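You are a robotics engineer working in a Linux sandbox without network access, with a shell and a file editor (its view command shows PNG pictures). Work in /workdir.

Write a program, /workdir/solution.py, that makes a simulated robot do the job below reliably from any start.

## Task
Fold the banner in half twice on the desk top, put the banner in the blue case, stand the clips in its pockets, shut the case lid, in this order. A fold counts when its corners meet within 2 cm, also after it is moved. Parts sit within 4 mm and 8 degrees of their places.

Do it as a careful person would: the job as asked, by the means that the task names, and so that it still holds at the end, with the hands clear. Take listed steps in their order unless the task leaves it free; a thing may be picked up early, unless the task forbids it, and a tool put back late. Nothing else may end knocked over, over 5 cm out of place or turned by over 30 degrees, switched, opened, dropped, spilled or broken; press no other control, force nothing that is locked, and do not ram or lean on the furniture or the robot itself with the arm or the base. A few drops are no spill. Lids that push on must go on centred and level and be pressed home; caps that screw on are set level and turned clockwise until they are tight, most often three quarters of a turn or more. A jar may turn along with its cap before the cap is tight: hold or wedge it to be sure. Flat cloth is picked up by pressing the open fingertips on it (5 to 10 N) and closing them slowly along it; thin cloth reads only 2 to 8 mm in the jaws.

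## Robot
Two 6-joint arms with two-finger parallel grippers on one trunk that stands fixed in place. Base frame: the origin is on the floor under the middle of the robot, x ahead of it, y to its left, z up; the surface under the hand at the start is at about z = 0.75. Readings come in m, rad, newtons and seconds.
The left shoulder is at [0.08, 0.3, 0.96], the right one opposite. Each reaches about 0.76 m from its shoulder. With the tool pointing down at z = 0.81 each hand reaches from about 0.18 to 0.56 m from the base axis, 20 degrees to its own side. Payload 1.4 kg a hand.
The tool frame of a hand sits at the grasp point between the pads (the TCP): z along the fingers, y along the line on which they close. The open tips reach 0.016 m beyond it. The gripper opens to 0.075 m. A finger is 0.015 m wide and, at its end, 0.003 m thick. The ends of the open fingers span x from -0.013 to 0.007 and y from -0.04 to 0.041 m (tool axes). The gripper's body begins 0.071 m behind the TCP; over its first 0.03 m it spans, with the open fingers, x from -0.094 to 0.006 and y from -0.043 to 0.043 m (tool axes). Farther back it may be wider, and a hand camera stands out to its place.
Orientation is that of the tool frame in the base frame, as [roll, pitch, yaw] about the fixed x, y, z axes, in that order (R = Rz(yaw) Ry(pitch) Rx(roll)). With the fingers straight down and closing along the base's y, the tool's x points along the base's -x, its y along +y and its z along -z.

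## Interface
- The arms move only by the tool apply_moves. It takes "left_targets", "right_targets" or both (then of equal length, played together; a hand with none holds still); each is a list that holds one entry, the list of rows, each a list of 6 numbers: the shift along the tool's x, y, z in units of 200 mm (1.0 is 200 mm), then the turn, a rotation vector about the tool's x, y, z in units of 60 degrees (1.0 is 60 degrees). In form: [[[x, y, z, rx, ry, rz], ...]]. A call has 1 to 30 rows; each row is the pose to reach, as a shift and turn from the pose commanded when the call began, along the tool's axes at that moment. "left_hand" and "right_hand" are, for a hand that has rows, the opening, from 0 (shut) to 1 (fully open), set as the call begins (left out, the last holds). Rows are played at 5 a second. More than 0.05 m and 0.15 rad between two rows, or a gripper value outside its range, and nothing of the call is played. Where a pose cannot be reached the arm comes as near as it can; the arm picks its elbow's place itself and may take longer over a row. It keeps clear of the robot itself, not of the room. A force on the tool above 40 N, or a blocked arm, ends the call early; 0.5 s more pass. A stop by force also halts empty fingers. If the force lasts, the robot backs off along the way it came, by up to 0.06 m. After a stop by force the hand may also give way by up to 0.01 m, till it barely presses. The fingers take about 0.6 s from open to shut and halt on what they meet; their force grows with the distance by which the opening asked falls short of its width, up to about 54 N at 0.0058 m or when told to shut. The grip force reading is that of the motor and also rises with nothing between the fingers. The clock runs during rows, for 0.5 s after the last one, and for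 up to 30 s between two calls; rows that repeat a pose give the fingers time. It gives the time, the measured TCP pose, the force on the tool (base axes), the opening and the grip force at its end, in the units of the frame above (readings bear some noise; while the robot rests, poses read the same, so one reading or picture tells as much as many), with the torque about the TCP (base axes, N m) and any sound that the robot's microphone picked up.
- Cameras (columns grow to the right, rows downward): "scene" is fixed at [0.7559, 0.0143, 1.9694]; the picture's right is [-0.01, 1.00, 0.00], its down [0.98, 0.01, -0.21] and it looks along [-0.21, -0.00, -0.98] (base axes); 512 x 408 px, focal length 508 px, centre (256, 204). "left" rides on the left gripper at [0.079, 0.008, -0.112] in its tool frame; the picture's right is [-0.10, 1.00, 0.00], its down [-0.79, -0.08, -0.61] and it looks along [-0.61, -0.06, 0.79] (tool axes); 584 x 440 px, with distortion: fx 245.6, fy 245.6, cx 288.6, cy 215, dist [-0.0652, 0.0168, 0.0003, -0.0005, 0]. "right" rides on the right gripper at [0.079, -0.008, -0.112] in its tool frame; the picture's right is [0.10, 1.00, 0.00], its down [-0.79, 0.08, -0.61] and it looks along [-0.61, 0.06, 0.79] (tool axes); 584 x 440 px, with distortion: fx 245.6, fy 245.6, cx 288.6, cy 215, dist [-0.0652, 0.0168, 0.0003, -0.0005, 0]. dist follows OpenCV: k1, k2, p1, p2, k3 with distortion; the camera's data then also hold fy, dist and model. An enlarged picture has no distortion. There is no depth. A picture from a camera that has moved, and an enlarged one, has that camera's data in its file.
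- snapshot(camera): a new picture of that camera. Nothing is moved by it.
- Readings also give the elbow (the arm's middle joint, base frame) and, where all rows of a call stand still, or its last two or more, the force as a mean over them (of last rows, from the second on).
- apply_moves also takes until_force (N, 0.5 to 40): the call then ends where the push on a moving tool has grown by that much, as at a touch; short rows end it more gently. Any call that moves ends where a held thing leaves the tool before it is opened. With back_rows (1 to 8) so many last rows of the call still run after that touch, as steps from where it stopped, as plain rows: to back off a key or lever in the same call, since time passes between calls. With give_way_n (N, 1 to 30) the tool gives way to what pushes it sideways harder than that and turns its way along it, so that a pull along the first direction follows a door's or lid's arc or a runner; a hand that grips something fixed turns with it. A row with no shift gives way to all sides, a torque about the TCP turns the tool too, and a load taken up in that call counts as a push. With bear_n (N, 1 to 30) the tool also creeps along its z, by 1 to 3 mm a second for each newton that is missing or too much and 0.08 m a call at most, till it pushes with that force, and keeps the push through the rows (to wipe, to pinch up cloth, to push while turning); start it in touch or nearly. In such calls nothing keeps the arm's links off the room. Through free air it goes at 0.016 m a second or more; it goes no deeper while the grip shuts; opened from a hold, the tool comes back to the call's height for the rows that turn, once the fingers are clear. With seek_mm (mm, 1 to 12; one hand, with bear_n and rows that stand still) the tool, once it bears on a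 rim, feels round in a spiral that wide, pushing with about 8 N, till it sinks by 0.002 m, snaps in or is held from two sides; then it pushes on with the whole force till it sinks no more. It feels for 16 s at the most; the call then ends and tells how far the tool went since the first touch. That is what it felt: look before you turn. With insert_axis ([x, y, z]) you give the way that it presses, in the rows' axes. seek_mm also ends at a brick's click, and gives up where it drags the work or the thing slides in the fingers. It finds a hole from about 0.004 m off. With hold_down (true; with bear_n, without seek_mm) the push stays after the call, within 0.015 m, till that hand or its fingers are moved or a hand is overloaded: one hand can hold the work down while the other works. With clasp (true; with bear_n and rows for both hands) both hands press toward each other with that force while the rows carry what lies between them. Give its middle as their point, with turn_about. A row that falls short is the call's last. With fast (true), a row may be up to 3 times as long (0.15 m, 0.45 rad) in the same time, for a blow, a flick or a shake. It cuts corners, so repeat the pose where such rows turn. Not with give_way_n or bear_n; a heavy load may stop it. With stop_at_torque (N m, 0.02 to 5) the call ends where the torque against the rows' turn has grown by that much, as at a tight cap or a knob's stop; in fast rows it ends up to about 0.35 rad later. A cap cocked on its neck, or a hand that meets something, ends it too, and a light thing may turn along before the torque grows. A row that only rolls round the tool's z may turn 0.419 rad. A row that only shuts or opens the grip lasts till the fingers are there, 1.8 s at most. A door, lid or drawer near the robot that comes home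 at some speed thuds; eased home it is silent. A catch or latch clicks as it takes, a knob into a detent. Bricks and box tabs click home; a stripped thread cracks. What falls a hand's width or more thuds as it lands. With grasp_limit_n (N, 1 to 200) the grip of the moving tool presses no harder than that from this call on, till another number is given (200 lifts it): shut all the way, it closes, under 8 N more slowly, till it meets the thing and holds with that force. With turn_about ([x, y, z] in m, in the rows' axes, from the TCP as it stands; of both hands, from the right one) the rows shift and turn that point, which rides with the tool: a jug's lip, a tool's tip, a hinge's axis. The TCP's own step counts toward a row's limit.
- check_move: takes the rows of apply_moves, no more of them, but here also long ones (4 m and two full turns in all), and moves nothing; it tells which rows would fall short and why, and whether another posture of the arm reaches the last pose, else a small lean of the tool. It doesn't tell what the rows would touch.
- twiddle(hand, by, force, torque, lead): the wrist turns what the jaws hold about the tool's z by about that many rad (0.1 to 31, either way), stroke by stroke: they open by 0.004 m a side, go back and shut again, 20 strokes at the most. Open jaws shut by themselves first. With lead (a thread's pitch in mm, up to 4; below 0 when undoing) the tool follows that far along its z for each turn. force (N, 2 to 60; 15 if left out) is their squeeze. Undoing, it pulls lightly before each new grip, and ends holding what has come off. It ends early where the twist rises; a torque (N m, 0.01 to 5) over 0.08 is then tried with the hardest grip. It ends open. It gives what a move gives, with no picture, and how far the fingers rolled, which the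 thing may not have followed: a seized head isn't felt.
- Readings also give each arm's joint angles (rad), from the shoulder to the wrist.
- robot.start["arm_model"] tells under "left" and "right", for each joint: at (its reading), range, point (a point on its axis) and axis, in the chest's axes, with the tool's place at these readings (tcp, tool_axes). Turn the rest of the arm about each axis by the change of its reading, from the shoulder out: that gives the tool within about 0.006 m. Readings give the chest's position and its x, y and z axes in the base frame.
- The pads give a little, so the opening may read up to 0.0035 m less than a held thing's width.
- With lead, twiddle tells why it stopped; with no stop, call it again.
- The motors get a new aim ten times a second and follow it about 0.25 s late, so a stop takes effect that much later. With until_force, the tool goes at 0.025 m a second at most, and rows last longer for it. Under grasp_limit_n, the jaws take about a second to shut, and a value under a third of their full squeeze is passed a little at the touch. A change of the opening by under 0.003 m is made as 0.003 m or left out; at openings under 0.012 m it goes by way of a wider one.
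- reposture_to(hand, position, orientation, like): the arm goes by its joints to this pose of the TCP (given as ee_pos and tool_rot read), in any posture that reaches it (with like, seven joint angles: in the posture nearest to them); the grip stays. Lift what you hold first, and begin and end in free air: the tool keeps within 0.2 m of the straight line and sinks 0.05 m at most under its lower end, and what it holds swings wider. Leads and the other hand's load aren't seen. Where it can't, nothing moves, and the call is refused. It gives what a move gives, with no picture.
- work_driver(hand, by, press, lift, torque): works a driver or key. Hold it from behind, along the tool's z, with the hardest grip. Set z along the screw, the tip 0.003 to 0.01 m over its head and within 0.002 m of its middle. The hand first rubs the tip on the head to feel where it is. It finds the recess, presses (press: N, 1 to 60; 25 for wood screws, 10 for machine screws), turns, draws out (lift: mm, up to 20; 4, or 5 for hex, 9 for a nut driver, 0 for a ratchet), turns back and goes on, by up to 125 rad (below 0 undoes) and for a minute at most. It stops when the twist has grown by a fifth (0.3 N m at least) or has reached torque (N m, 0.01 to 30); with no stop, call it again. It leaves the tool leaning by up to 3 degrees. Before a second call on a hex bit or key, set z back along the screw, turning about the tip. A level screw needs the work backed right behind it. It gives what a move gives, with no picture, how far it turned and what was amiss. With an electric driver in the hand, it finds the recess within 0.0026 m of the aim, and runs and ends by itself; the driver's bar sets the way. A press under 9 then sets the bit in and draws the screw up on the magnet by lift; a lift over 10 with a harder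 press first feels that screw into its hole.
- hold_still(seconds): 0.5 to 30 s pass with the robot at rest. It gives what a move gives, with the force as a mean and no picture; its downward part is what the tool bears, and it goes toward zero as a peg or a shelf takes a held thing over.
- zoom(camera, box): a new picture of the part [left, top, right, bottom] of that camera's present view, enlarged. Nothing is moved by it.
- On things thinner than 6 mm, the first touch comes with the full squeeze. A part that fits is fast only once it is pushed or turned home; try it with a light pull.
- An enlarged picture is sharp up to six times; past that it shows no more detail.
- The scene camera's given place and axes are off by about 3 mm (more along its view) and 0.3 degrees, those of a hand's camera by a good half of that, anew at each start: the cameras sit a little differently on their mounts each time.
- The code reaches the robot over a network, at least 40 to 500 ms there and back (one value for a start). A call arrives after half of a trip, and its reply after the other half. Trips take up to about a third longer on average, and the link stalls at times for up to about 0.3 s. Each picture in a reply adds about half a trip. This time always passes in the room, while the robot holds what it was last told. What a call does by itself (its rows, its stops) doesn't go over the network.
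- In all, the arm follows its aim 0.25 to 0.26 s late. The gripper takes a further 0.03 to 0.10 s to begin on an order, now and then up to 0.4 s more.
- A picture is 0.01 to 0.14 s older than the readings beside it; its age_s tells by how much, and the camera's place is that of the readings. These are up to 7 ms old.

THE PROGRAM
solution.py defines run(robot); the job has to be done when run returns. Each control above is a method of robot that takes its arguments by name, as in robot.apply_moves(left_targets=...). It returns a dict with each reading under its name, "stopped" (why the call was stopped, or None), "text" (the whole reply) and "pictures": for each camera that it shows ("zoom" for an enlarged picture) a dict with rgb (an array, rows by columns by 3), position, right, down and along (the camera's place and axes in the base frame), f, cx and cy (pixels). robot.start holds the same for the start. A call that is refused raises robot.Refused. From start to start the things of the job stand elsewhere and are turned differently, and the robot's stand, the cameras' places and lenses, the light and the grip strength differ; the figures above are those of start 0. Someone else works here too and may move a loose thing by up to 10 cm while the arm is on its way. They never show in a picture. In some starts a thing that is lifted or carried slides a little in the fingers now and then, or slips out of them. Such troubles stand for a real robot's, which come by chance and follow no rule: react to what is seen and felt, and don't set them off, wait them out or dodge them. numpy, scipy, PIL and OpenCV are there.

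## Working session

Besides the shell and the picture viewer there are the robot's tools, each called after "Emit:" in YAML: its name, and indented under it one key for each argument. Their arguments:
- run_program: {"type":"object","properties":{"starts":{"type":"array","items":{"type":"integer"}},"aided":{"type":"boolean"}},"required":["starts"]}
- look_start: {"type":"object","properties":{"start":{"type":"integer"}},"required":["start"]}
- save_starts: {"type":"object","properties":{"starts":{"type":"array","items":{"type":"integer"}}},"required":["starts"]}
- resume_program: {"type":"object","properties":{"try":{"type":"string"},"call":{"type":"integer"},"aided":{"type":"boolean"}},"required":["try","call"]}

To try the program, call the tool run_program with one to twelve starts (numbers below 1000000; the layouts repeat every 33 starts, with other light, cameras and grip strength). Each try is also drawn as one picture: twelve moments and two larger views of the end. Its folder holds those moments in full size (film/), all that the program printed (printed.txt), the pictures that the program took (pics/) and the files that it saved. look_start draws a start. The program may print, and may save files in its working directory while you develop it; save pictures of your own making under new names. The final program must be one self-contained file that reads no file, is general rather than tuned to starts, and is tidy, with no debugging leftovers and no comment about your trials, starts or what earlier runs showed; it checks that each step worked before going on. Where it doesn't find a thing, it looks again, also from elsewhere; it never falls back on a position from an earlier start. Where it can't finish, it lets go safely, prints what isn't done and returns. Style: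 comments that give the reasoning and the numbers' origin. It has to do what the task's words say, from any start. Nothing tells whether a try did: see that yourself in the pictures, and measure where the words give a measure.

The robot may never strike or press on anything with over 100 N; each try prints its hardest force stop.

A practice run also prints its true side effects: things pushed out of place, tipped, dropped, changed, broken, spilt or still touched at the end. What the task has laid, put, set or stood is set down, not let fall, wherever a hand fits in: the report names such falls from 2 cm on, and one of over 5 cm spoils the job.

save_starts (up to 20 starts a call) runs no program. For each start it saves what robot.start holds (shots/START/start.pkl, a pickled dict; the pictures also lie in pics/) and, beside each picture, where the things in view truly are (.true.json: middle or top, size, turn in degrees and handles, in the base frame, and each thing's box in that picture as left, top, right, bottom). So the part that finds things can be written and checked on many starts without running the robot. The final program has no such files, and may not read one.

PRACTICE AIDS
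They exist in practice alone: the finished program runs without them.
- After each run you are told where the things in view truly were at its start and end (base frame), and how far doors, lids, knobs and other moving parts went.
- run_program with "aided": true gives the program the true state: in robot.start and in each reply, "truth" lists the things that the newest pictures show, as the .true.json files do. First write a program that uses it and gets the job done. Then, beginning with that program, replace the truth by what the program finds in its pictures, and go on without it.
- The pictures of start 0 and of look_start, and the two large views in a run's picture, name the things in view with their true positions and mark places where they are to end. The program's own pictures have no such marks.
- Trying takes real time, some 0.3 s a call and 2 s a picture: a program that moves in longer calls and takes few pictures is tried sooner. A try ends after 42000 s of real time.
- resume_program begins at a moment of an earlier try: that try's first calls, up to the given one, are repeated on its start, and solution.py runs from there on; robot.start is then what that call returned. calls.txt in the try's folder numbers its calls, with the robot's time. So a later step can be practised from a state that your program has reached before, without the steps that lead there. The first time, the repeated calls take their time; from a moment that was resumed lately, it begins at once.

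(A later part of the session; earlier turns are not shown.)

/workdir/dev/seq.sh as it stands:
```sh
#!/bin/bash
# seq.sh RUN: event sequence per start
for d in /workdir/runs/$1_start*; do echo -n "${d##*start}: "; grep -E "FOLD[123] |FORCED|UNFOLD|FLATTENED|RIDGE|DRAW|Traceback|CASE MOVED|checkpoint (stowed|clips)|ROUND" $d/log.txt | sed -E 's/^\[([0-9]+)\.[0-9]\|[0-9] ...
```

```bash
cd /workdir; cat fin/70_clips.py fin/20_pictures.py; sed -n '60,200p' dev/mock.py | cut -c1-220 | tail -32
```

```text
# ---------------------------------------------------------------------------------------------
# The clips
# ---------------------------------------------------------------------------------------------

CLIP_GRIP_HEIGHT = 0.016  # of the fingertips over the clip's foot: they stay above the pockets' frame
CLIP_HOVER = 0.045  # from here the hand camera sees all of the clip past the fingers
CLIP_PACE = 0.25  # a clip that slips out at this speed is too slow to topple
# A pocket leaves 1.2 mm a side and the arm hits a place to about 2 mm, so the clip goes in leaning, one corner first.
# Across and along the pocket: the lean, how far from the far walls the corner enters, how far past them the hand aims.
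POCKET_LEAN, POCKET_ENTRY, POCKET_OVER = np.array([0.2, 0.16]), 0.005, np.array([0.007, 0.01])
POCKET_PRESS = 0.003  # the hand aims this far under what the clip rides on


class Hold:
    """A way for a hand to hold a clip: the hand's yaw and tilt, and the clip's yaw against the hand's."""

    def __init__(self, hand, yaw, tilt, twist, opening):
        self.hand, self.yaw, self.tilt, self.twist, self.opening = hand, yaw, tilt, twist, opening
        self.high = 0.0  # how much higher than planned the fingers took it

    def pose(self, place, yaw, rise=0.0):
        """The hand's pose when the held clip stands at a place. Tilted fingers reach a little past its middle."""
        axes = tool(yaw, self.tilt)
        past, lower = (0.006 * self.tilt, 0.004) if self.tilt else (-0.003, 0.0)
        return at(place + past * heading(yaw), CLIP_GRIP_HEIGHT - lower + rise) - TIP * axes[:, 2], axes


class PocketView:
    """A pocket and the held clip as one picture shows both, so that the errors of arm and camera drop out.

    The seat is the shift of the clip's foot from the TCP and its turn, in the tool's axes.
    """

    def __init__(self, floor, axes, seat):
        self.floor, self.axes, self.seat = floor, axes, seat

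    def foot(self, pose):
        """Where the clip's foot is against the pocket's floor when the hand has this pose."""
        return (pose[0] + pose[1] @ self.seat[:3] - self.floor) @ self.axes

    def pose(self, yaw, shift, height, lean=(0, 0)):
        """The hand's pose with the clip's foot this far from the pocket's floor, and its top leaning that way."""
        axes = self.axes @ turn(np.append(across(lean), 0)) @ tool(yaw) @ turn(-self.seat[3:])
        return self.floor + self.axes @ np.append(shift, height) - axes @ self.seat[:3], axes


class ClipHands(Crew):
    """Picks clips up, moves them about the desk and stands them in the pockets."""

    def __init__(self, arms, eyes):
        super().__init__(arms, eyes)
        self.others, self.cloth = [], np.zeros((0, 2))  # the clips and the points of the banner that a hand has to keep off

    def survey(self, count):
        """The clips on the desk; if the scene camera shows fewer than so many, the hands' cameras look too."""
        self.park()
        clips = self.eyes.clips()
        for camera in self.other_views() if len(clips) < count else ():
            clips += [new for new in self.eyes.clips(camera)
                      if new.match > 0.6 and all(norm(new.place - clip.place) > 0.035 for clip in clips)]
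            if len(clips) >= count:
                break
        return clips

    def room(self, hand, pose, opening):
        """How far fingers, gripper and camera stay from the case and from what lies on the desk, taken as 35 mm high."""
        fingers = [[x, side * (opening / 2 + 0.006), 0.008, 0.007] for side in (-1, 1) for x in (-0.008, 0.003)]
        spheres = np.vstack([fingers, HAND_SPHERES[[0, 1, 2, 3, 8, 9]]])
        middles = pose[0] + spheres[:, :3] @ pose[1].T
        things = np.vstack([self.cloth] + [other.solid().edges()[0][:, :2] for other in self.others])
        level = np.linalg.norm(middles[:, None, :2] - things, axis=-1).min(1, initial=1)
        gaps = np.hypot(level, np.maximum(middles[:, 2] - DESK_Z - 0.035, 0)) - spheres[:, 3]
        return min(gaps.min(), self.case.clearance(hand, pose), off_trunk(hand, pose))

    def hold_for(self, hand, clip, then=None):
        """The best way to take a clip, with which the hand can also stand it at the place then; None if there is none.

        The right hand takes it as the pockets need it: upright and across its width.
        """
        out, best, least = outward(hand, clip.place), None, np.inf
        ways = product(range(4), (0, -0.25, 0.25, -0.5, 0.5), np.arange(0, 0.91, 0.1))
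        for quarter, off, tilt in ways if hand == "left" else product((0, 2), [0], [0]):
            yaw = out + wrap(clip.yaw + quarter * np.pi / 2 + off - out)
            cost = 1.2 * (quarter % 2) + 4 * abs(off) + 2 * tilt + 0.3 * abs(yaw - out)
            if cost > least or abs(yaw - out) > MOST_TWIST:
                continue
            width = 2 * (CLIP_HALF[0] * abs(np.sin(yaw - clip.yaw)) + CLIP_HALF[1] * abs(np.cos(yaw - clip.yaw)))
            hold = Hold(hand, yaw, tilt, quarter * np.pi / 2, width + (0.01 if clip.foot > 0 else 0.018))
            poses = [hold.pose(clip.place, yaw)] + ([] if then is None else [hold.pose(then, outward(hand, then))])
            if min(joint_room(hand, *pose, elbow=0) for pose in poses) > 0.05:
                cost += 200 * max(0.0, 0.008 - self.room(hand, poses[0], hold.opening)) - 4 * min(joint_room(hand, *poses[0]) - 0.1, 0)
                if cost < least:
                    best, least = hold, cost
        return best

    def sight(self, hand, clip):
        """The clip nearest to an expected one as the hand's camera shows it, or None."""
        camera = self.eyes.from_hand(hand)
        patches = [patch for patch in orange_patches(camera) if norm(patch[0] - clip.place) < 0.15]
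        if not patches:
            return None
        _, mask = min(patches, key=lambda patch: norm(patch[0] - clip.place))
        seen = min(fit_clips(camera, mask, clip.foot, 0.005), key=lambda seen: norm(seen.place - clip.place))
        return seen if seen.match > 0.45 else None

    def pick(self, hand, clip, then=None):
        """Returns the hold, or None if the clip wasn't got. It may have been moved meanwhile, so the hand looks first."""
        arms = self.arms
        for _ in range(3):
            self.others = [other for other in self.others if norm(other.place - clip.place) > 0.022]
            hold = self.hold_for(hand, clip, then)
            if hold is None:
                return None
            self.travel({hand: within_reach(hand, hold.pose(clip.place, hold.yaw, CLIP_HOVER))}, {hand: hold.opening}, wait=1)
            seen = self.sight(hand, clip)
            if seen is None:
                return None
            turned = wrap(seen.yaw - clip.yaw, np.pi)
            if norm(seen.place - clip.place) < 0.02 and abs(turned) < 0.25:
                break
            clip = Clip(*seen.place, seen.yaw, clip.foot)
        else:
            return None
        hold.yaw += turned
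        arms.go(hand, within_reach(hand, hold.pose(seen.place, hold.yaw, seen.foot + 0.025)), speed=0.1, wait=1)
        lag = (arms.aim[hand][0] - arms.pose(hand)[0])[:2]
        arms.go(hand, hold.pose(seen.place + lag, hold.yaw, seen.foot), speed=0.06)
        arms.grip({hand: 0.0}, grasp_limit_n=30)
        hold.high = arms.pose(hand)[0][2] - hold.pose(seen.place, hold.yaw, seen.foot)[0][2]
        if self.has_clip(hand):
            return hold
        arms.grip({hand: hold.opening})
        return None

    def has_clip(self, hand):
        return 0.019 < self.arms.gap(hand) < 0.05

    def put(self, hold, place, yaw):
        """Stand the held clip on the desk, with the hand at the given yaw. Returns whether it came along."""
        arms, hand = self.arms, hold.hand
        if self.travel({hand: within_reach(hand, hold.pose(place, yaw, 0.02))}, height=0.09, pace=CLIP_PACE):
            arms.grip({hand: 0.0})
        if not self.has_clip(hand):
            return False
        # Aiming a little into the desk, the soft arm makes sure that the clip stands before the fingers open.
        arms.go(hand, within_reach(hand, hold.pose(place, yaw, 0.012)), hold.pose(place, yaw, hold.high - 0.005), speed=[0.15, 0.05])
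        arms.grip({hand: hold.opening})
        arms.go(hand, within_reach(hand, hold.pose(place, yaw, 0.04)), speed=0.12)
        return True

    def clear_lane(self, draw_heap_from):
        """Move the clips that stand where the banner has to be spread into a row at the desk top's left end."""
        side, drawn = self.eyes.first_case.place[1], 0

        def off_cloth(clip):
            return np.linalg.norm(self.cloth - clip.place, axis=1).min(initial=1)

        for _ in range(9):
            clips, view = self.survey(len(POCKET_YS)), self.eyes.banner()
            self.cloth = np.vstack([view.line[::5], view.chart.points[::8, ::8, :2][view.mask[::8, ::8] & view.found]])
            inside = [clip for clip in clips if clip.place[1] < side + 0.72 and (clip.place[0] < self.edge + 0.4 or off_cloth(clip) < 0.05)]
            if not inside:
                break
            clip = max(inside, key=lambda clip: clip.place[1] - clip.place[0])
            # Where the heap lies against a clip, the fingers would take both.
            if off_cloth(clip) < CLIP_HALF[1] + 0.002 and view.area < 0.4 * LONG * SHORT and drawn < 2:
                draw_heap_from(clip.place, view)
                drawn += 1
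                continue
            self.others = [other for other in clips if other is not clip]
            spots = [np.array([self.edge + x, side + y]) for y in (0.785, 0.86) for x in np.arange(0.045, 0.34, 0.01)]
            spot = next(spot for spot in spots if all(norm(spot - other.place) > 0.068 for other in self.others))
            hold = self.pick("left", clip, spot)
            if hold:
                self.put(hold, spot, outward("left", spot))
        self.cloth = self.cloth[:0]

    def set_out(self, hold):
        """Stand the held clip where the right hand can take it upright. Returns it, or None if it was lost."""
        best, least = None, np.inf
        for x, y in product(np.arange(0.05, 0.3, 0.02), np.arange(0.21, 0.6, 0.02)):
            place = np.array([self.edge + x, self.case.place[1] + y])
            cost = max(norm(place - ARM_ROOT["right"]) - 0.42, 0) * 20 + norm(place - ARM_ROOT[hold.hand])
            if cost < least and all(norm(place - other.place) > 0.085 for other in self.others):
                # Its length is to point toward the right arm, as far as the hand's yaw allows.
                out = outward(hold.hand, place)
                yaw = out + np.clip(wrap(outward("right", place) + hold.twist - out, np.pi), hold.tilt - 1.3, 1.3 - hold.tilt)
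                pose = hold.pose(place, yaw)
                if joint_room(hold.hand, *pose) > 0.1 and self.room(hold.hand, pose, hold.opening) > 0.01:
                    best, least = (place, yaw), cost
        return Clip(*best[0], best[1] - hold.twist) if self.put(hold, *best) else None

    def view_pocket(self, pocket, seat):
        """What the right hand's camera shows of a pocket and the held clip, or None."""
        camera, (point, axes) = self.eyes.from_hand("right"), self.arms.pose("right")
        case = self.eyes.case_from("right", camera)
        if case is None:
            return None
        screen = CASE_BODY.placed(*case).as_screen()
        seat, _, match = fit_edges(lambda v: (CLIP.placed(point + axes @ v[:3], axes @ turn(v[3:]) @ POINTING_DOWN) + screen, camera),
                                   seat, [0.003, 0.002, 0.002, 0.01, 0.04, 0.01], orangeness(camera.rgb), (14, 7, 4, 3), camera.hidden)
        view = PocketView(case[0] + case[1] @ [POCKET_X, pocket, CASE_FLOOR], case[1], seat)
        return view if match > 0.35 else None

    def insert(self, hold, pocket, yaw):
        """Stand the clip that the right hand holds in a pocket; yaw is the hand's against the case. Returns whether it is in."""
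        arms = self.arms
        seat = np.array([-0.003, 0, TIP + CLIP_GRIP_HEIGHT + hold.high, 0, 0, 0])
        above = self.case.point([POCKET_X, pocket, seat[2] + CASE_RIM + 0.012]), tool(self.case.yaw + yaw)
        if self.travel({"right": above}, height=0.095, wait=1, pace=CLIP_PACE):
            return False
        view = self.view_pocket(pocket, seat)
        # Leaning away from the case's near wall and toward its middle keeps the fingers off the walls.
        way, half = np.array([1.0, -np.sign(pocket)]), np.array(CLIP_HALF[::-1])
        lean, entry, over = POCKET_LEAN * way, -POCKET_ENTRY * way, POCKET_OVER * way
        # The foot's heights at which the low corner is on the floor, level with the frame, and the high edges rest on the frame.
        down = half @ POCKET_LEAN
        level = down + FRAME_TOP - CASE_FLOOR
        deep, shallow = np.sort(level - (half + POCKET_HALF - POCKET_ENTRY) * POCKET_LEAN)
        # The low corner dips in; sliding on, it meets the pocket's two walls, and the high edges slip off the frame.
        steps = [(entry, shallow, lean), ([over[0], entry[1]], deep, lean), (over * [0.7, 1], deep - 0.002, lean),
                 (0.0012 * way, down, lean), (0 * way, 0, 0 * lean)]
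        for attempt in range(4):
            if view is None:
                return False
            if attempt:
                arms.go("right", view.pose(yaw, [0, 0], level + 0.015), speed=0.06)
            arms.go("right", view.pose(yaw, entry, level + 0.012, lean), view.pose(yaw, entry, level + 0.005, lean), speed=0.04, wait=1)
            view = self.view_pocket(pocket, view.seat)
            if view is None:
                return False
            lag = arms.aim["right"][0] - arms.pose("right")[0]
            for shift, height, leaning in steps:
                point, axes = view.pose(yaw, shift, height - POCKET_PRESS, leaning)
                if arms.go("right", (point + lag, axes), speed=0.025):
                    break
            if self.has_clip("right") and view.foot(arms.pose("right"))[2] < 0.004:
                arms.grip({"right": 0.031})
                arms.go("right", raised(arms.aim["right"], 0.05), speed=0.08)
                return True
        return False

    def sees_seated(self, pocket):
        """Whether the camera of the right hand, which is just over a pocket, shows a clip seated in it."""
        camera = self.eyes.from_hand("right")
        case = self.eyes.case_from("right", camera)
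        return case is not None and seated_in(camera, *case, pocket)

    def stand_clips(self):
        """Each clip goes from the left hand over the desk to the right one, which alone reaches all pockets."""
        served = {}
        for _ in range(12):
            self.park()
            self.locate_case()
            filled, astray = self.eyes.clips_at_case(served)
            # The hand faces the way that its wrist turns most easily, and has the filled pockets behind it.
            side = 1 if outward("right", self.case.point([POCKET_X, 0, 0])) > self.case.yaw else -1
            empty = [pocket for pocket in POCKET_YS[::side] if pocket not in filled]
            if not empty:
                return
            served.pop(empty[0], None)
            self.others = astray or self.survey(len(empty))
            if not self.others:
                raise Trouble("a clip is not to be seen")
            clip = min(self.others, key=lambda clip: norm(clip.place - ARM_ROOT["right"]))
            if not astray and norm(clip.place - ARM_ROOT["right"]) > 0.46:
                hold = self.pick("left", min(self.others, key=lambda clip: norm(clip.place - ARM_ROOT["left"])))
                clip = hold and self.set_out(hold)
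                self.park()
            hold = clip and self.pick("right", clip)
            if hold and self.insert(hold, empty[0], side * np.pi / 2):
                served[empty[0]] = self.sees_seated(empty[0])
            elif hold and self.has_clip("right"):
                self.set_out(hold)
        raise Trouble("not all clips would go into the pockets")
# ---------------------------------------------------------------------------------------------
# Pictures
# ---------------------------------------------------------------------------------------------


class Camera:
    """A picture together with the place that it was taken from."""

    def __init__(self, picture):
        self.rgb = np.asarray(picture["rgb"])
        self.position = np.array(picture["position"], float)
        self.axes = np.array([picture["right"], picture["down"], picture["along"]], float).T
        self.focal = np.array([picture["f"], picture.get("fy", picture["f"])], float)
        # The given centre counts from the picture's corner, the pixel indices from a pixel's middle.
        self.centre = np.array([picture["cx"], picture["cy"]], float) - 0.5
        self.lens = np.array(picture.get("dist", np.zeros(5)), float)

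    def moved(self, change, pivot):
        """This camera shifted by change[:3] and turned about the pivot by change[3:]."""
        camera, spin = copy(self), turn(change[3:])
        camera.position, camera.axes = pivot + spin @ (self.position - pivot) + change[:3], spin @ self.axes
        return camera

    def pixels(self, points):
        local = (np.asarray(points) - self.position) @ self.axes
        depth = np.maximum(local[..., 2], 1e-3)
        x, y = np.clip(local[..., 0] / depth, -3, 3), np.clip(local[..., 1] / depth, -3, 3)
        k1, k2, p1, p2, k3 = self.lens
        r2 = x * x + y * y
        radial = 1 + r2 * (k1 + r2 * (k2 + r2 * k3))
        bent = np.stack([x * radial + 2 * p1 * x * y + p2 * (r2 + 2 * x * x),
                         y * radial + p1 * (r2 + 2 * y * y) + 2 * p2 * x * y], -1)
        return bent * self.focal + self.centre

    def rays(self, pixels):
        flat = ((np.asarray(pixels, float) - self.centre) / self.focal).reshape(-1, 1, 2)
        straight = cv2.undistortPoints(flat, np.eye(3), self.lens).reshape(-1, 2)
        return np.column_stack([straight, np.ones(len(straight))]) @ self.axes.T

    def on_plane(self, pixels, height):
        rays = self.rays(pixels)
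        reach = (DESK_Z + height - self.position[2]) / np.minimum(rays[:, 2], -1e-3)
        return (self.position + rays * reach[:, None])[:, :2]

    def sample(self, image, points, outside=0):
        """The values of an image of this camera where the points (an array of rows and columns) show."""
        where = self.pixels(points).astype(np.float32)
        return cv2.remap(image, where[..., 0], where[..., 1], cv2.INTER_LINEAR, borderValue=(outside,) * 4)


def tints(rgb):
    """Logarithmic red-to-green and blue-to-green ratios, which shadows leave alone, and the brightness."""
    logs = np.log(cv2.GaussianBlur(rgb.astype(np.float32), (0, 0), 0.6) + 6)
    return logs[..., 0] - logs[..., 1], logs[..., 2] - logs[..., 1], logs.mean(-1)


def purpleness(rgb):
    """About 0.55 on the banner's ground, 0.15 on its print and near 0 on desk, robot, case and clips."""
    red, blue, _ = tints(rgb)
    return np.where(blue > -0.05, 0.55 * blue + 0.83 * red, np.minimum(0.55 * blue + 0.83 * red, 0)).astype(np.float32)


def blueness(rgb):
    """1 on the case, about a half on the banner and 0 on the desk, grey things and clips."""
    red, blue, _ = tints(rgb)
    return np.clip((blue - red - 0.1) / 0.7, 0, 1)


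def orangeness(rgb):
    """1 on the clips and 0 on the desk, whose red tints were measured as over 0.4 and under 0.19; 0 on the banner."""
    red, blue, _ = tints(rgb)
    return np.clip((red - 0.14) / 0.3, 0, 1) * np.clip((0.05 - blue) / 0.25, 0, 1)


def disc(radius):
    return cv2.getStructuringElement(cv2.MORPH_ELLIPSE, (2 * radius + 1, 2 * radius + 1))


def covered(rgb):
    """The pixels of banner and clips, and those next to them."""
    return cv2.dilate(((purpleness(rgb) > 0.3) | (orangeness(rgb) > 0.5)).astype(np.uint8), disc(3)) > 0


def fill_hull(mask, pixels):
    cv2.fillConvexPoly(mask, cv2.convexHull(np.clip(pixels, -4000, 4000).round().astype(np.int32)), 1)


def box_corners(low, high):
    return np.array(list(product(*zip(low, high))))


class Chart:
    """A level rectangle over the desk as a grid of cells: rows run along x, columns along y."""

    def __init__(self, low, high, height=0.0, cell=0.001):
        self.low, self.cell = np.array(low, float), cell
        x, y = (np.arange(low[k], high[k], cell) for k in (0, 1))
        self.points = np.stack([*np.meshgrid(x, y, indexing="ij"), np.full((len(x), len(y)), DESK_Z + height)], -1)

    def read(self, image, places):
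        """An image's values at places on the desk."""
        cells = (np.asarray(places) - self.low) / self.cell
        return ndimage.map_coordinates(image, np.moveaxis(cells, -1, 0), order=1)

    def outline(self, mask):
        """The longest outline in a mask, counterclockwise on the desk."""
        contours, _ = cv2.findContours(mask.astype(np.uint8), cv2.RETR_EXTERNAL, cv2.CHAIN_APPROX_NONE)
        line = self.low + max(contours, key=len)[:, 0, ::-1] * self.cell
        return line if cv2.contourArea(line.astype(np.float32), True) > 0 else line[::-1]
        if camera!='scene':
            p,R=pose_for(camera,s.q[camera]); o,ax=s.cam[camera]; pic.update(position=p+R@o,right=R@ax[0],down=R@ax[1],along=R@ax[2])
        return s.reply(camera,s.render(pic,pic['rgb'].shape[:2]))
    def zoom(s,camera,box):
        if camera!='scene': return s.reply('zoom',dict(rgb=np.zeros((40,50,3),np.uint8)))
        p=dict(s.start['pictures']['scene']); k=min(512/(box[2]-box[0]),408/(box[3]-box[1]))
        p['f']*=k; p['cx']=(p['cx']-box[0])*k; p['cy']=(p['cy']-box[1])*k
        if 'fy' in p: p['fy']*=k
        return s.reply('zoom',s.render(p,(int(k*(box[3]-box[1])),int(k*(box[2]-box[0])))))
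_sp=ClothHands.span; ClothHands.span=lambda s:min(_sp(s),(0.39 if M.tails<2 else 0.475) if M.stage<2 else 0.38)
_ly=Spreader.lay; _tt=Spreader.take_tail; _bl=Folder.best_lane; _rl=Folder.release
def ly(s,grasp,k):
    r=_ly(s,grasp,k)
    if r: M.lane=r; M.stage=min(M.stage+1,3); log('MOCK stage',M.stage,'lane',mm(M.lane.origin-M.o),round(M.lane.slant,2))
    return r
def tt(s,h): M.holder=h; M.tails+=1; return _tt(s,h)
def bl(s,*k): r=_bl(s,*k); M.next=r[0] or M.next; return r
def rl(s,ways,opening=0.06):
    _rl(s,ways,opening)
    if opening==0.04 and M.folding and (len(ways)==2 or M.stage==4 and 'right' in M.held): M.lane=M.next; M.stage+=1
Spreader.lay=ly; Spreader.take_tail=tt; Folder.best_lane=bl; Folder.release=rl; _fo=Folder.fold_once; Folder.fold_once=lambda s,k:setattr(M,'folding',1) or _fo(s,k); Mock.gath=Mock.tails=Mock.passes=Mock.folding=0; Mock.
_fl=Folder.flatten; _tk=Folder.take_ridge; Mock.fails=int(os.environ.get('FAILS',0))
def fl(s): M.gath=0; return _fl(s)
def tk(s,k):
    r=_tk(s,k); M.fails-=1; return r and M.fails<0
Folder.flatten=fl; Folder.take_ridge=tk
if os.environ.get('TAKER'): Spreader.upper_corner=lambda s,lane:('left',Tip.square(lane.point(0.015,APEX_ASIDE),lane.ahead))
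n=int(sys.argv[1]); os.makedirs(f'/tmp/mock/{n}',exist_ok=True); os.chdir(f'/tmp/mock/{n}'); os.system('rm -f log.txt view*')
M=Mock(n); M.lane=Lane(M.o+[.04,.44],0.0); M.stage=int(sys.argv[2]) if len(sys.argv)>2 else 0
cv2.setNumThreads(1)
if os.environ.get('CLOTH'): M.clips=[]; ClipHands.stand_clips=ClipHands.clear_lane=LidHand.shut_lid=lambda s,*k:None
run(M); sys.stdout.write(open('log.txt').read() if os.path.exists('log.txt') else '')
```

```bash
cd /workdir; for d in runs/04[68]_* runs/05[1345]_*; do p=$(cat $d/printed.txt 2>/dev/null | tail -1 | cut -c1-110); e=$(grep -E "Error|StopIter" $d/log.txt | tail -1 | cut -c1-120); [ -n "$p$e" ] && echo "$d: $p $e"; done; ls runs/054_start138 runs/054_start138/film | head -60 | tr '\n' ' '; ls runs/054_start138/pics | tail -3
```

```text
runs/046_start24: Stopped, as row 12 steps farther than a row can; nothing moved. Not done: fold the banner twice and put it in  
runs/048_start62: The banner is folded and in the case, the clips stand in the pockets, and the lid is shut. 
runs/051_start82: Stopped, as a clip is not to be seen. Not done: stand the clips in the pockets; shut the lid. 
runs/053_start101: Stopped, as the open case is not to be seen. Not done: fold the banner twice and put it in the case; stand the 
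runs/053_start102: Stopped, as the left arm is blocked. Not done: fold the banner twice and put it in the case; stand the clips i 
runs/053_start103: The banner is folded and in the case, the clips stand in the pockets, and the lid is shut. 
runs/053_start108: The banner is folded and in the case, the clips stand in the pockets, and the lid is shut. 
runs/053_start121: The banner is folded and in the case, the clips stand in the pockets, and the lid is shut. 
runs/054_start138: The banner is folded and in the case, the clips stand in the pockets, and the lid is shut. 
runs/054_start147: Stopped, as the banner is out of reach. Not done: fold the banner twice and put it in the case; stand the clip 
runs/054_start156: Stopped, as the right arm is blocked. Not done: fold the banner twice and put it in the case; stand the clips  
runs/054_start158: The banner is folded and in the case, the clips stand in the pockets, and the lid is shut. 
runs/054_start138: calls.txt ck_clips.pkl ck_flat_245.pkl ck_fold1_270.pkl ck_fold3_375.pkl ck_stowed.pkl close_0394.3_l_risen.jpg close_0394.3_r_risen.jpg close_0443.1_l_hover.jpg close_0446.1_l_press.jpg close_0448.7_l_shut.jpg close_0451.8_l_risen.jpg close_0454.6_l_nipped.jpg close_0466.6_r_h.jpg close_0473.0_r_h.jpg close_0479.0_r_h.jpg close_0483.8_l_h.jpg close_0492.3_l_h.jpg close_0495.7_l_h.jpg close_0535.1_r_h.jpg close_0541.0_r_h.jpg close_0543.3_r_h.jpg close_0552.5_r_h.jpg film film.png log.txt pics printed.txt shot01.jpg shot02.jpg shot03.jpg solution.py view01.jpg view02.jpg view03.jpg view04.jpg view05.jpg view06.jpg view07.jpg view08.jpg view09.jpg view10.jpg view11.jpg view12.jpg view13.jpg view14.jpg view15.jpg view16.jpg view17.jpg view18.jpg view19.jpg view20.jpg  runs/054_start138/film: 00_0s.png 01_36s.png 02_88s.png 03_126s.png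 04_184s.png 565_zoom.png
566_zoom.json
566_zoom.png
```

```bash
cd /workdir; for r in 053 054 055; do dev/seq.sh $r 2>/dev/null | cut -c1-330; done | head -60
```

```text
101: 60 D- back;t+ back;258 F1 8+;295 RIDGE 1 not held;309 F1 6+;flat;347 RIDGE 1 not held;361 F1 7+;flat;403 RIDGE 1 not held;417 F1 8+;flat;U+;556 CASE MOVED [-56,-338] -6;t- back;t- front;t- back;
102: 95 D- front;t+ back;t+ back;t- back;t- front;417 F1 9+;
103: 85 D- front;256 D+ front;t+ back;t+ back;t+ front;t+ front;t+ back;677 F1 6+;802 F2 150 tail 10 11;828 F3 8+;828 stowed 535;1024 clips 661;
105: 73 D- front;t+ front;288 F1 14+;418 F2 153 tail 10 19;418 FORCED;U-;423 D+ back;514 D- back;554 D+ back;t+ front;t+ back;t+ front;922 F1 6+;971 RIDGE 1 not held;985 F1 6+;flat;1033 RIDGE 1 not held;1047 F1 6+;flat;1102 RIDGE 1 not held;1116 F1 15-;flat;U+;1141 D+ back;
108: 83 D- back;t+ back;276 F1 8+;396 F2 152 tail 12 14;396 FORCED;U-;401 D+ front;t- front;t+ back;721 F1 6+;841 F2 148 tail 11 9;862 F3 6+;862 stowed 604;1060 clips 730;
111: 89 D- front;t- front;t+ back;387 F1 5+;524 F2 149 tail 7 10;524 FORCED;U-;529 D+ front;t+ back;t- front;t+ back;891 F1 74+;936 RIDGE 1 not held;950 F1 75+;flat;1080 F2 151 tail 12 13;1102 F3 13+;1102 stowed 699;
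112: 70 D- back;265 D+ back;427 D- back;t+ front;t- front;t- front;t- front;t- front;t- front;726 D- front;t- back;t- back;t- back;1107 F1 not laid;U-;t- front;t+ back;1251 F1 4+;1298 RIDGE 1 not held;
115: 85 D- front;t+ back;380 F1 12+;413 RIDGE 0 not held;428 F1 11+;flat;461 RIDGE 0 not held;476 F1 7+;flat;508 RIDGE 0 not held;524 F1 7+;flat;U+;552 D+ front;653 D- front;t- back;t+ front;t+ back;992 F1 9+;1025 RIDGE 0 not held;1041 F1 9+;flat;1079 RIDGE 0 not held;1095 F1 9+;flat;1125 RIDGE 0 not held;1141 F1 10+;flat;U+;
119: 63 D- front;t- back;t+ front;358 F1 13+;469 F2 149 tail 10 15;469 FORCED;U-;474 D+ back;562 D- back;t- back;t- front;t- back;t+ front;916 F1 13+;955 RIDGE 1 not held;969 F1 20-;flat;1002 RIDGE 1 not held;1015 F1 22-;flat;1054 RIDGE 1 not held;1067 F1 24-;flat;U+;t- front;t- back;t+ front;
121: 155 D- back;t+ front;t+ front;t+ back;587 F1 9+;737 F2 148 tail -1 8;763 F3 8+;763 stowed 424;1042 clips 571;
123: 94 D- back;267 D+ front;t- back;t- back;t- back;t- back;t- back;t+ front;652 D- back;t+ front;t+ front;t- front;t- front;t- front;t- front;947 D- front;t+ back;t- front;t- front;t- front;t+ back;
99: 86 D- front;t+ back;300 F1 11+;432 F2 149 tail 12 12;432 FORCED;U-;437 D+ front;t+ front;t- back;t+ front;t+ back;886 F1 6+;976 F1 13-;flat;1068 F1 18-;flat;1119 RIDGE 1 not held;1133 F1 22-;flat;U+;1183 D+ back;
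134: 62 D- back;t+ back;302 F1 8+;365 RIDGE 1 not held;379 F1 11+;flat;423 RIDGE 1 not held;439 F1 3+;flat;488 RIDGE 1 not held;502 F1 4+;flat;U+;526 D+ front;609 D- front;t- back;t+ front;t- back;908 F1 16+;948 RIDGE 1 not held;962 F1 15+;flat;1047 F1 11-;flat;1119 RIDGE 1 not held;1134 F1 7-;flat;U+;1157 D+ front;
135: 93 D- front;t+ front;370 F1 6+;462 F1 11+;flat;537 RIDGE 1 not held;551 F1 18-;flat;609 RIDGE 1 not held;623 F1 23-;flat;U+;t+ front;768 F1 8+;U-;901 D+ back;t+ front;1151 F1 14-;U+;
138: 76 D- front;t+ front;417 F1 5+;538 F2 149 tail 6 10;557 F3 10+;557 stowed 376;759 clips 502;
139: 93 D- front;125 D+ front;302 D- front;402 D+ back;577 D- back;828 D+ back;1287 D- back;
142: 109 D- front;t+ back;337 F1 6+;436 F1 10-;flat;510 F1 4+;flat;U+;530 D+ front;607 D- front;t+ back;t- front;t+ back;918 F1 4+;977 RIDGE 1 not held;990 F1 2+;flat;1030 RIDGE 1 not held;1043 F1 2+;flat;1081 RIDGE 1 not held;1094 F1 3+;flat;U+;t- back;
145: 69 D- back;t+ back;t- front;t+ back;419 F1 10+;530 F1 10+;flat;631 F1 5+;flat;706 F1 4-;flat;U+;732 D+ front;983 D- front;t+ front;t- front;t- back;t- back;t+ front;
147: 181 D- back;181 CASE MOVED [10,11] 4;192 CASE MOVED [2,-2] 3;201 CASE MOVED [3,5] 2;205 CASE MOVED [2,4] 1;350 D+ back;350 CASE MOVED [43,0] 15;363 CASE MOVED [31,-3] 7;489 DRAW HEAP [749,-158] 0;516 DRAW HEAP [749,-158] 0;574 D- back;574 CASE MOVED [18,13] -2;586 CASE MOVED [44,49] -13;588 CASE MOVED [9,4] -2;592 CASE MOVE
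148: 75 D- front;t+ back;282 F1 8+;332 RIDGE 1 not held;346 F1 9+;flat;395 RIDGE 1 not held;408 F1 11+;flat;454 RIDGE 1 not held;468 F1 16-;flat;U+;t+ back;780 F1 8+;809 RIDGE 0 not held;823 F1 5+;flat;915 F1 4+;flat;978 F1 3+;flat;U+;1002 D+ front;1237 D- back;
149: 66 D- front;t- back;t+ front;350 F1 6+;397 RIDGE 1 not held;410 F1 4+;flat;493 F1 2+;flat;553 F1 8+;flat;U+;t+ front;687 F1 5+;812 F2 153 tail -11 39;U-;817 D+ back;899 D- back;966 D+ back;1037 D- back;1184 D+ front;
156: 112 D- back;t+ back;t- front;t+ back;414 F1 not laid;U+;t- back;t- back;t+ front;t- front;t- front;886 CASE MOVED [96,-416] 215;
157: 77 D- front;t+ back;t+ front;t- front;t+ back;t+ front;474 F1 5+;U-;619 D+ back;t+ back;t+ front;t+ front;t- front;t- front;t+ back;t+ front;1195 F1 8+;
158: 76 D- front;t+ front;t- back;t+ front;434 F1 12-;U+;t+ front;t- back;t+ front;720 F1 6+;844 F2 149 tail 9 14;865 F3 5+;865 stowed 584;1062 clips 710;
167: 61 D- back;t- back;t+ front;350 F1 48+;400 RIDGE 0 not held;414 F1 34-;flat;U+;435 D+ back;608 D- back;
168: 88 D- front;t+ back;t- front;t+ back;416 F1 8+;559 F2 103 tail -30 15;U-;566 D+ front;743 D- back;
169: 103 D- front;t+ back;388 F1 5+;552 F2 152 tail 8 10;580 F3 5+;580 stowed 334;
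171: 75 D- front;244 D+ front;t- back;t- front;t- back;639 F1 14+;
175: 103 D- front;t- front;492 D- front;656 D+ back;
178: 63 D- back;96 D+ front;294 D- front;t+ back;t- back;t- back;t+ front;625 F1 not laid;U-;t+ back;710 F1 10+;
180: 70 D- front;t+ back;t+ back;t- back;t+ back;t+ front;530 F1 not laid;U-;t+ back;t+ back;t- back;t- back;t+ front;t+ front;
181: 70 D- front;t+ back;272 F1 8+;410 F2 148 tail 1 51;434 F3 39-;477 D- front;t- back;t+ front;t- back;
182: 70 D- front;t- front;t+ back;333 F1 14-;U+;499 D+ back;t+ front;t+ back;
189: 97 D- back;t+ back;t- front;t+ back;416 F1 not laid;U-;t- front;t- front;t- front;558 F1 7+;623 RIDGE 1 not held;637 F1 10+;flat;748 F1 26-;flat;
190: 96 D- back;t+ front;t- back;t+ front;424 F1 13-;U+;t+ front;735 F1 18+;
191: 79 D- back;270 D+ front;t- back;t+ front;t- back;554 F1 18-;U+;t- front;
```

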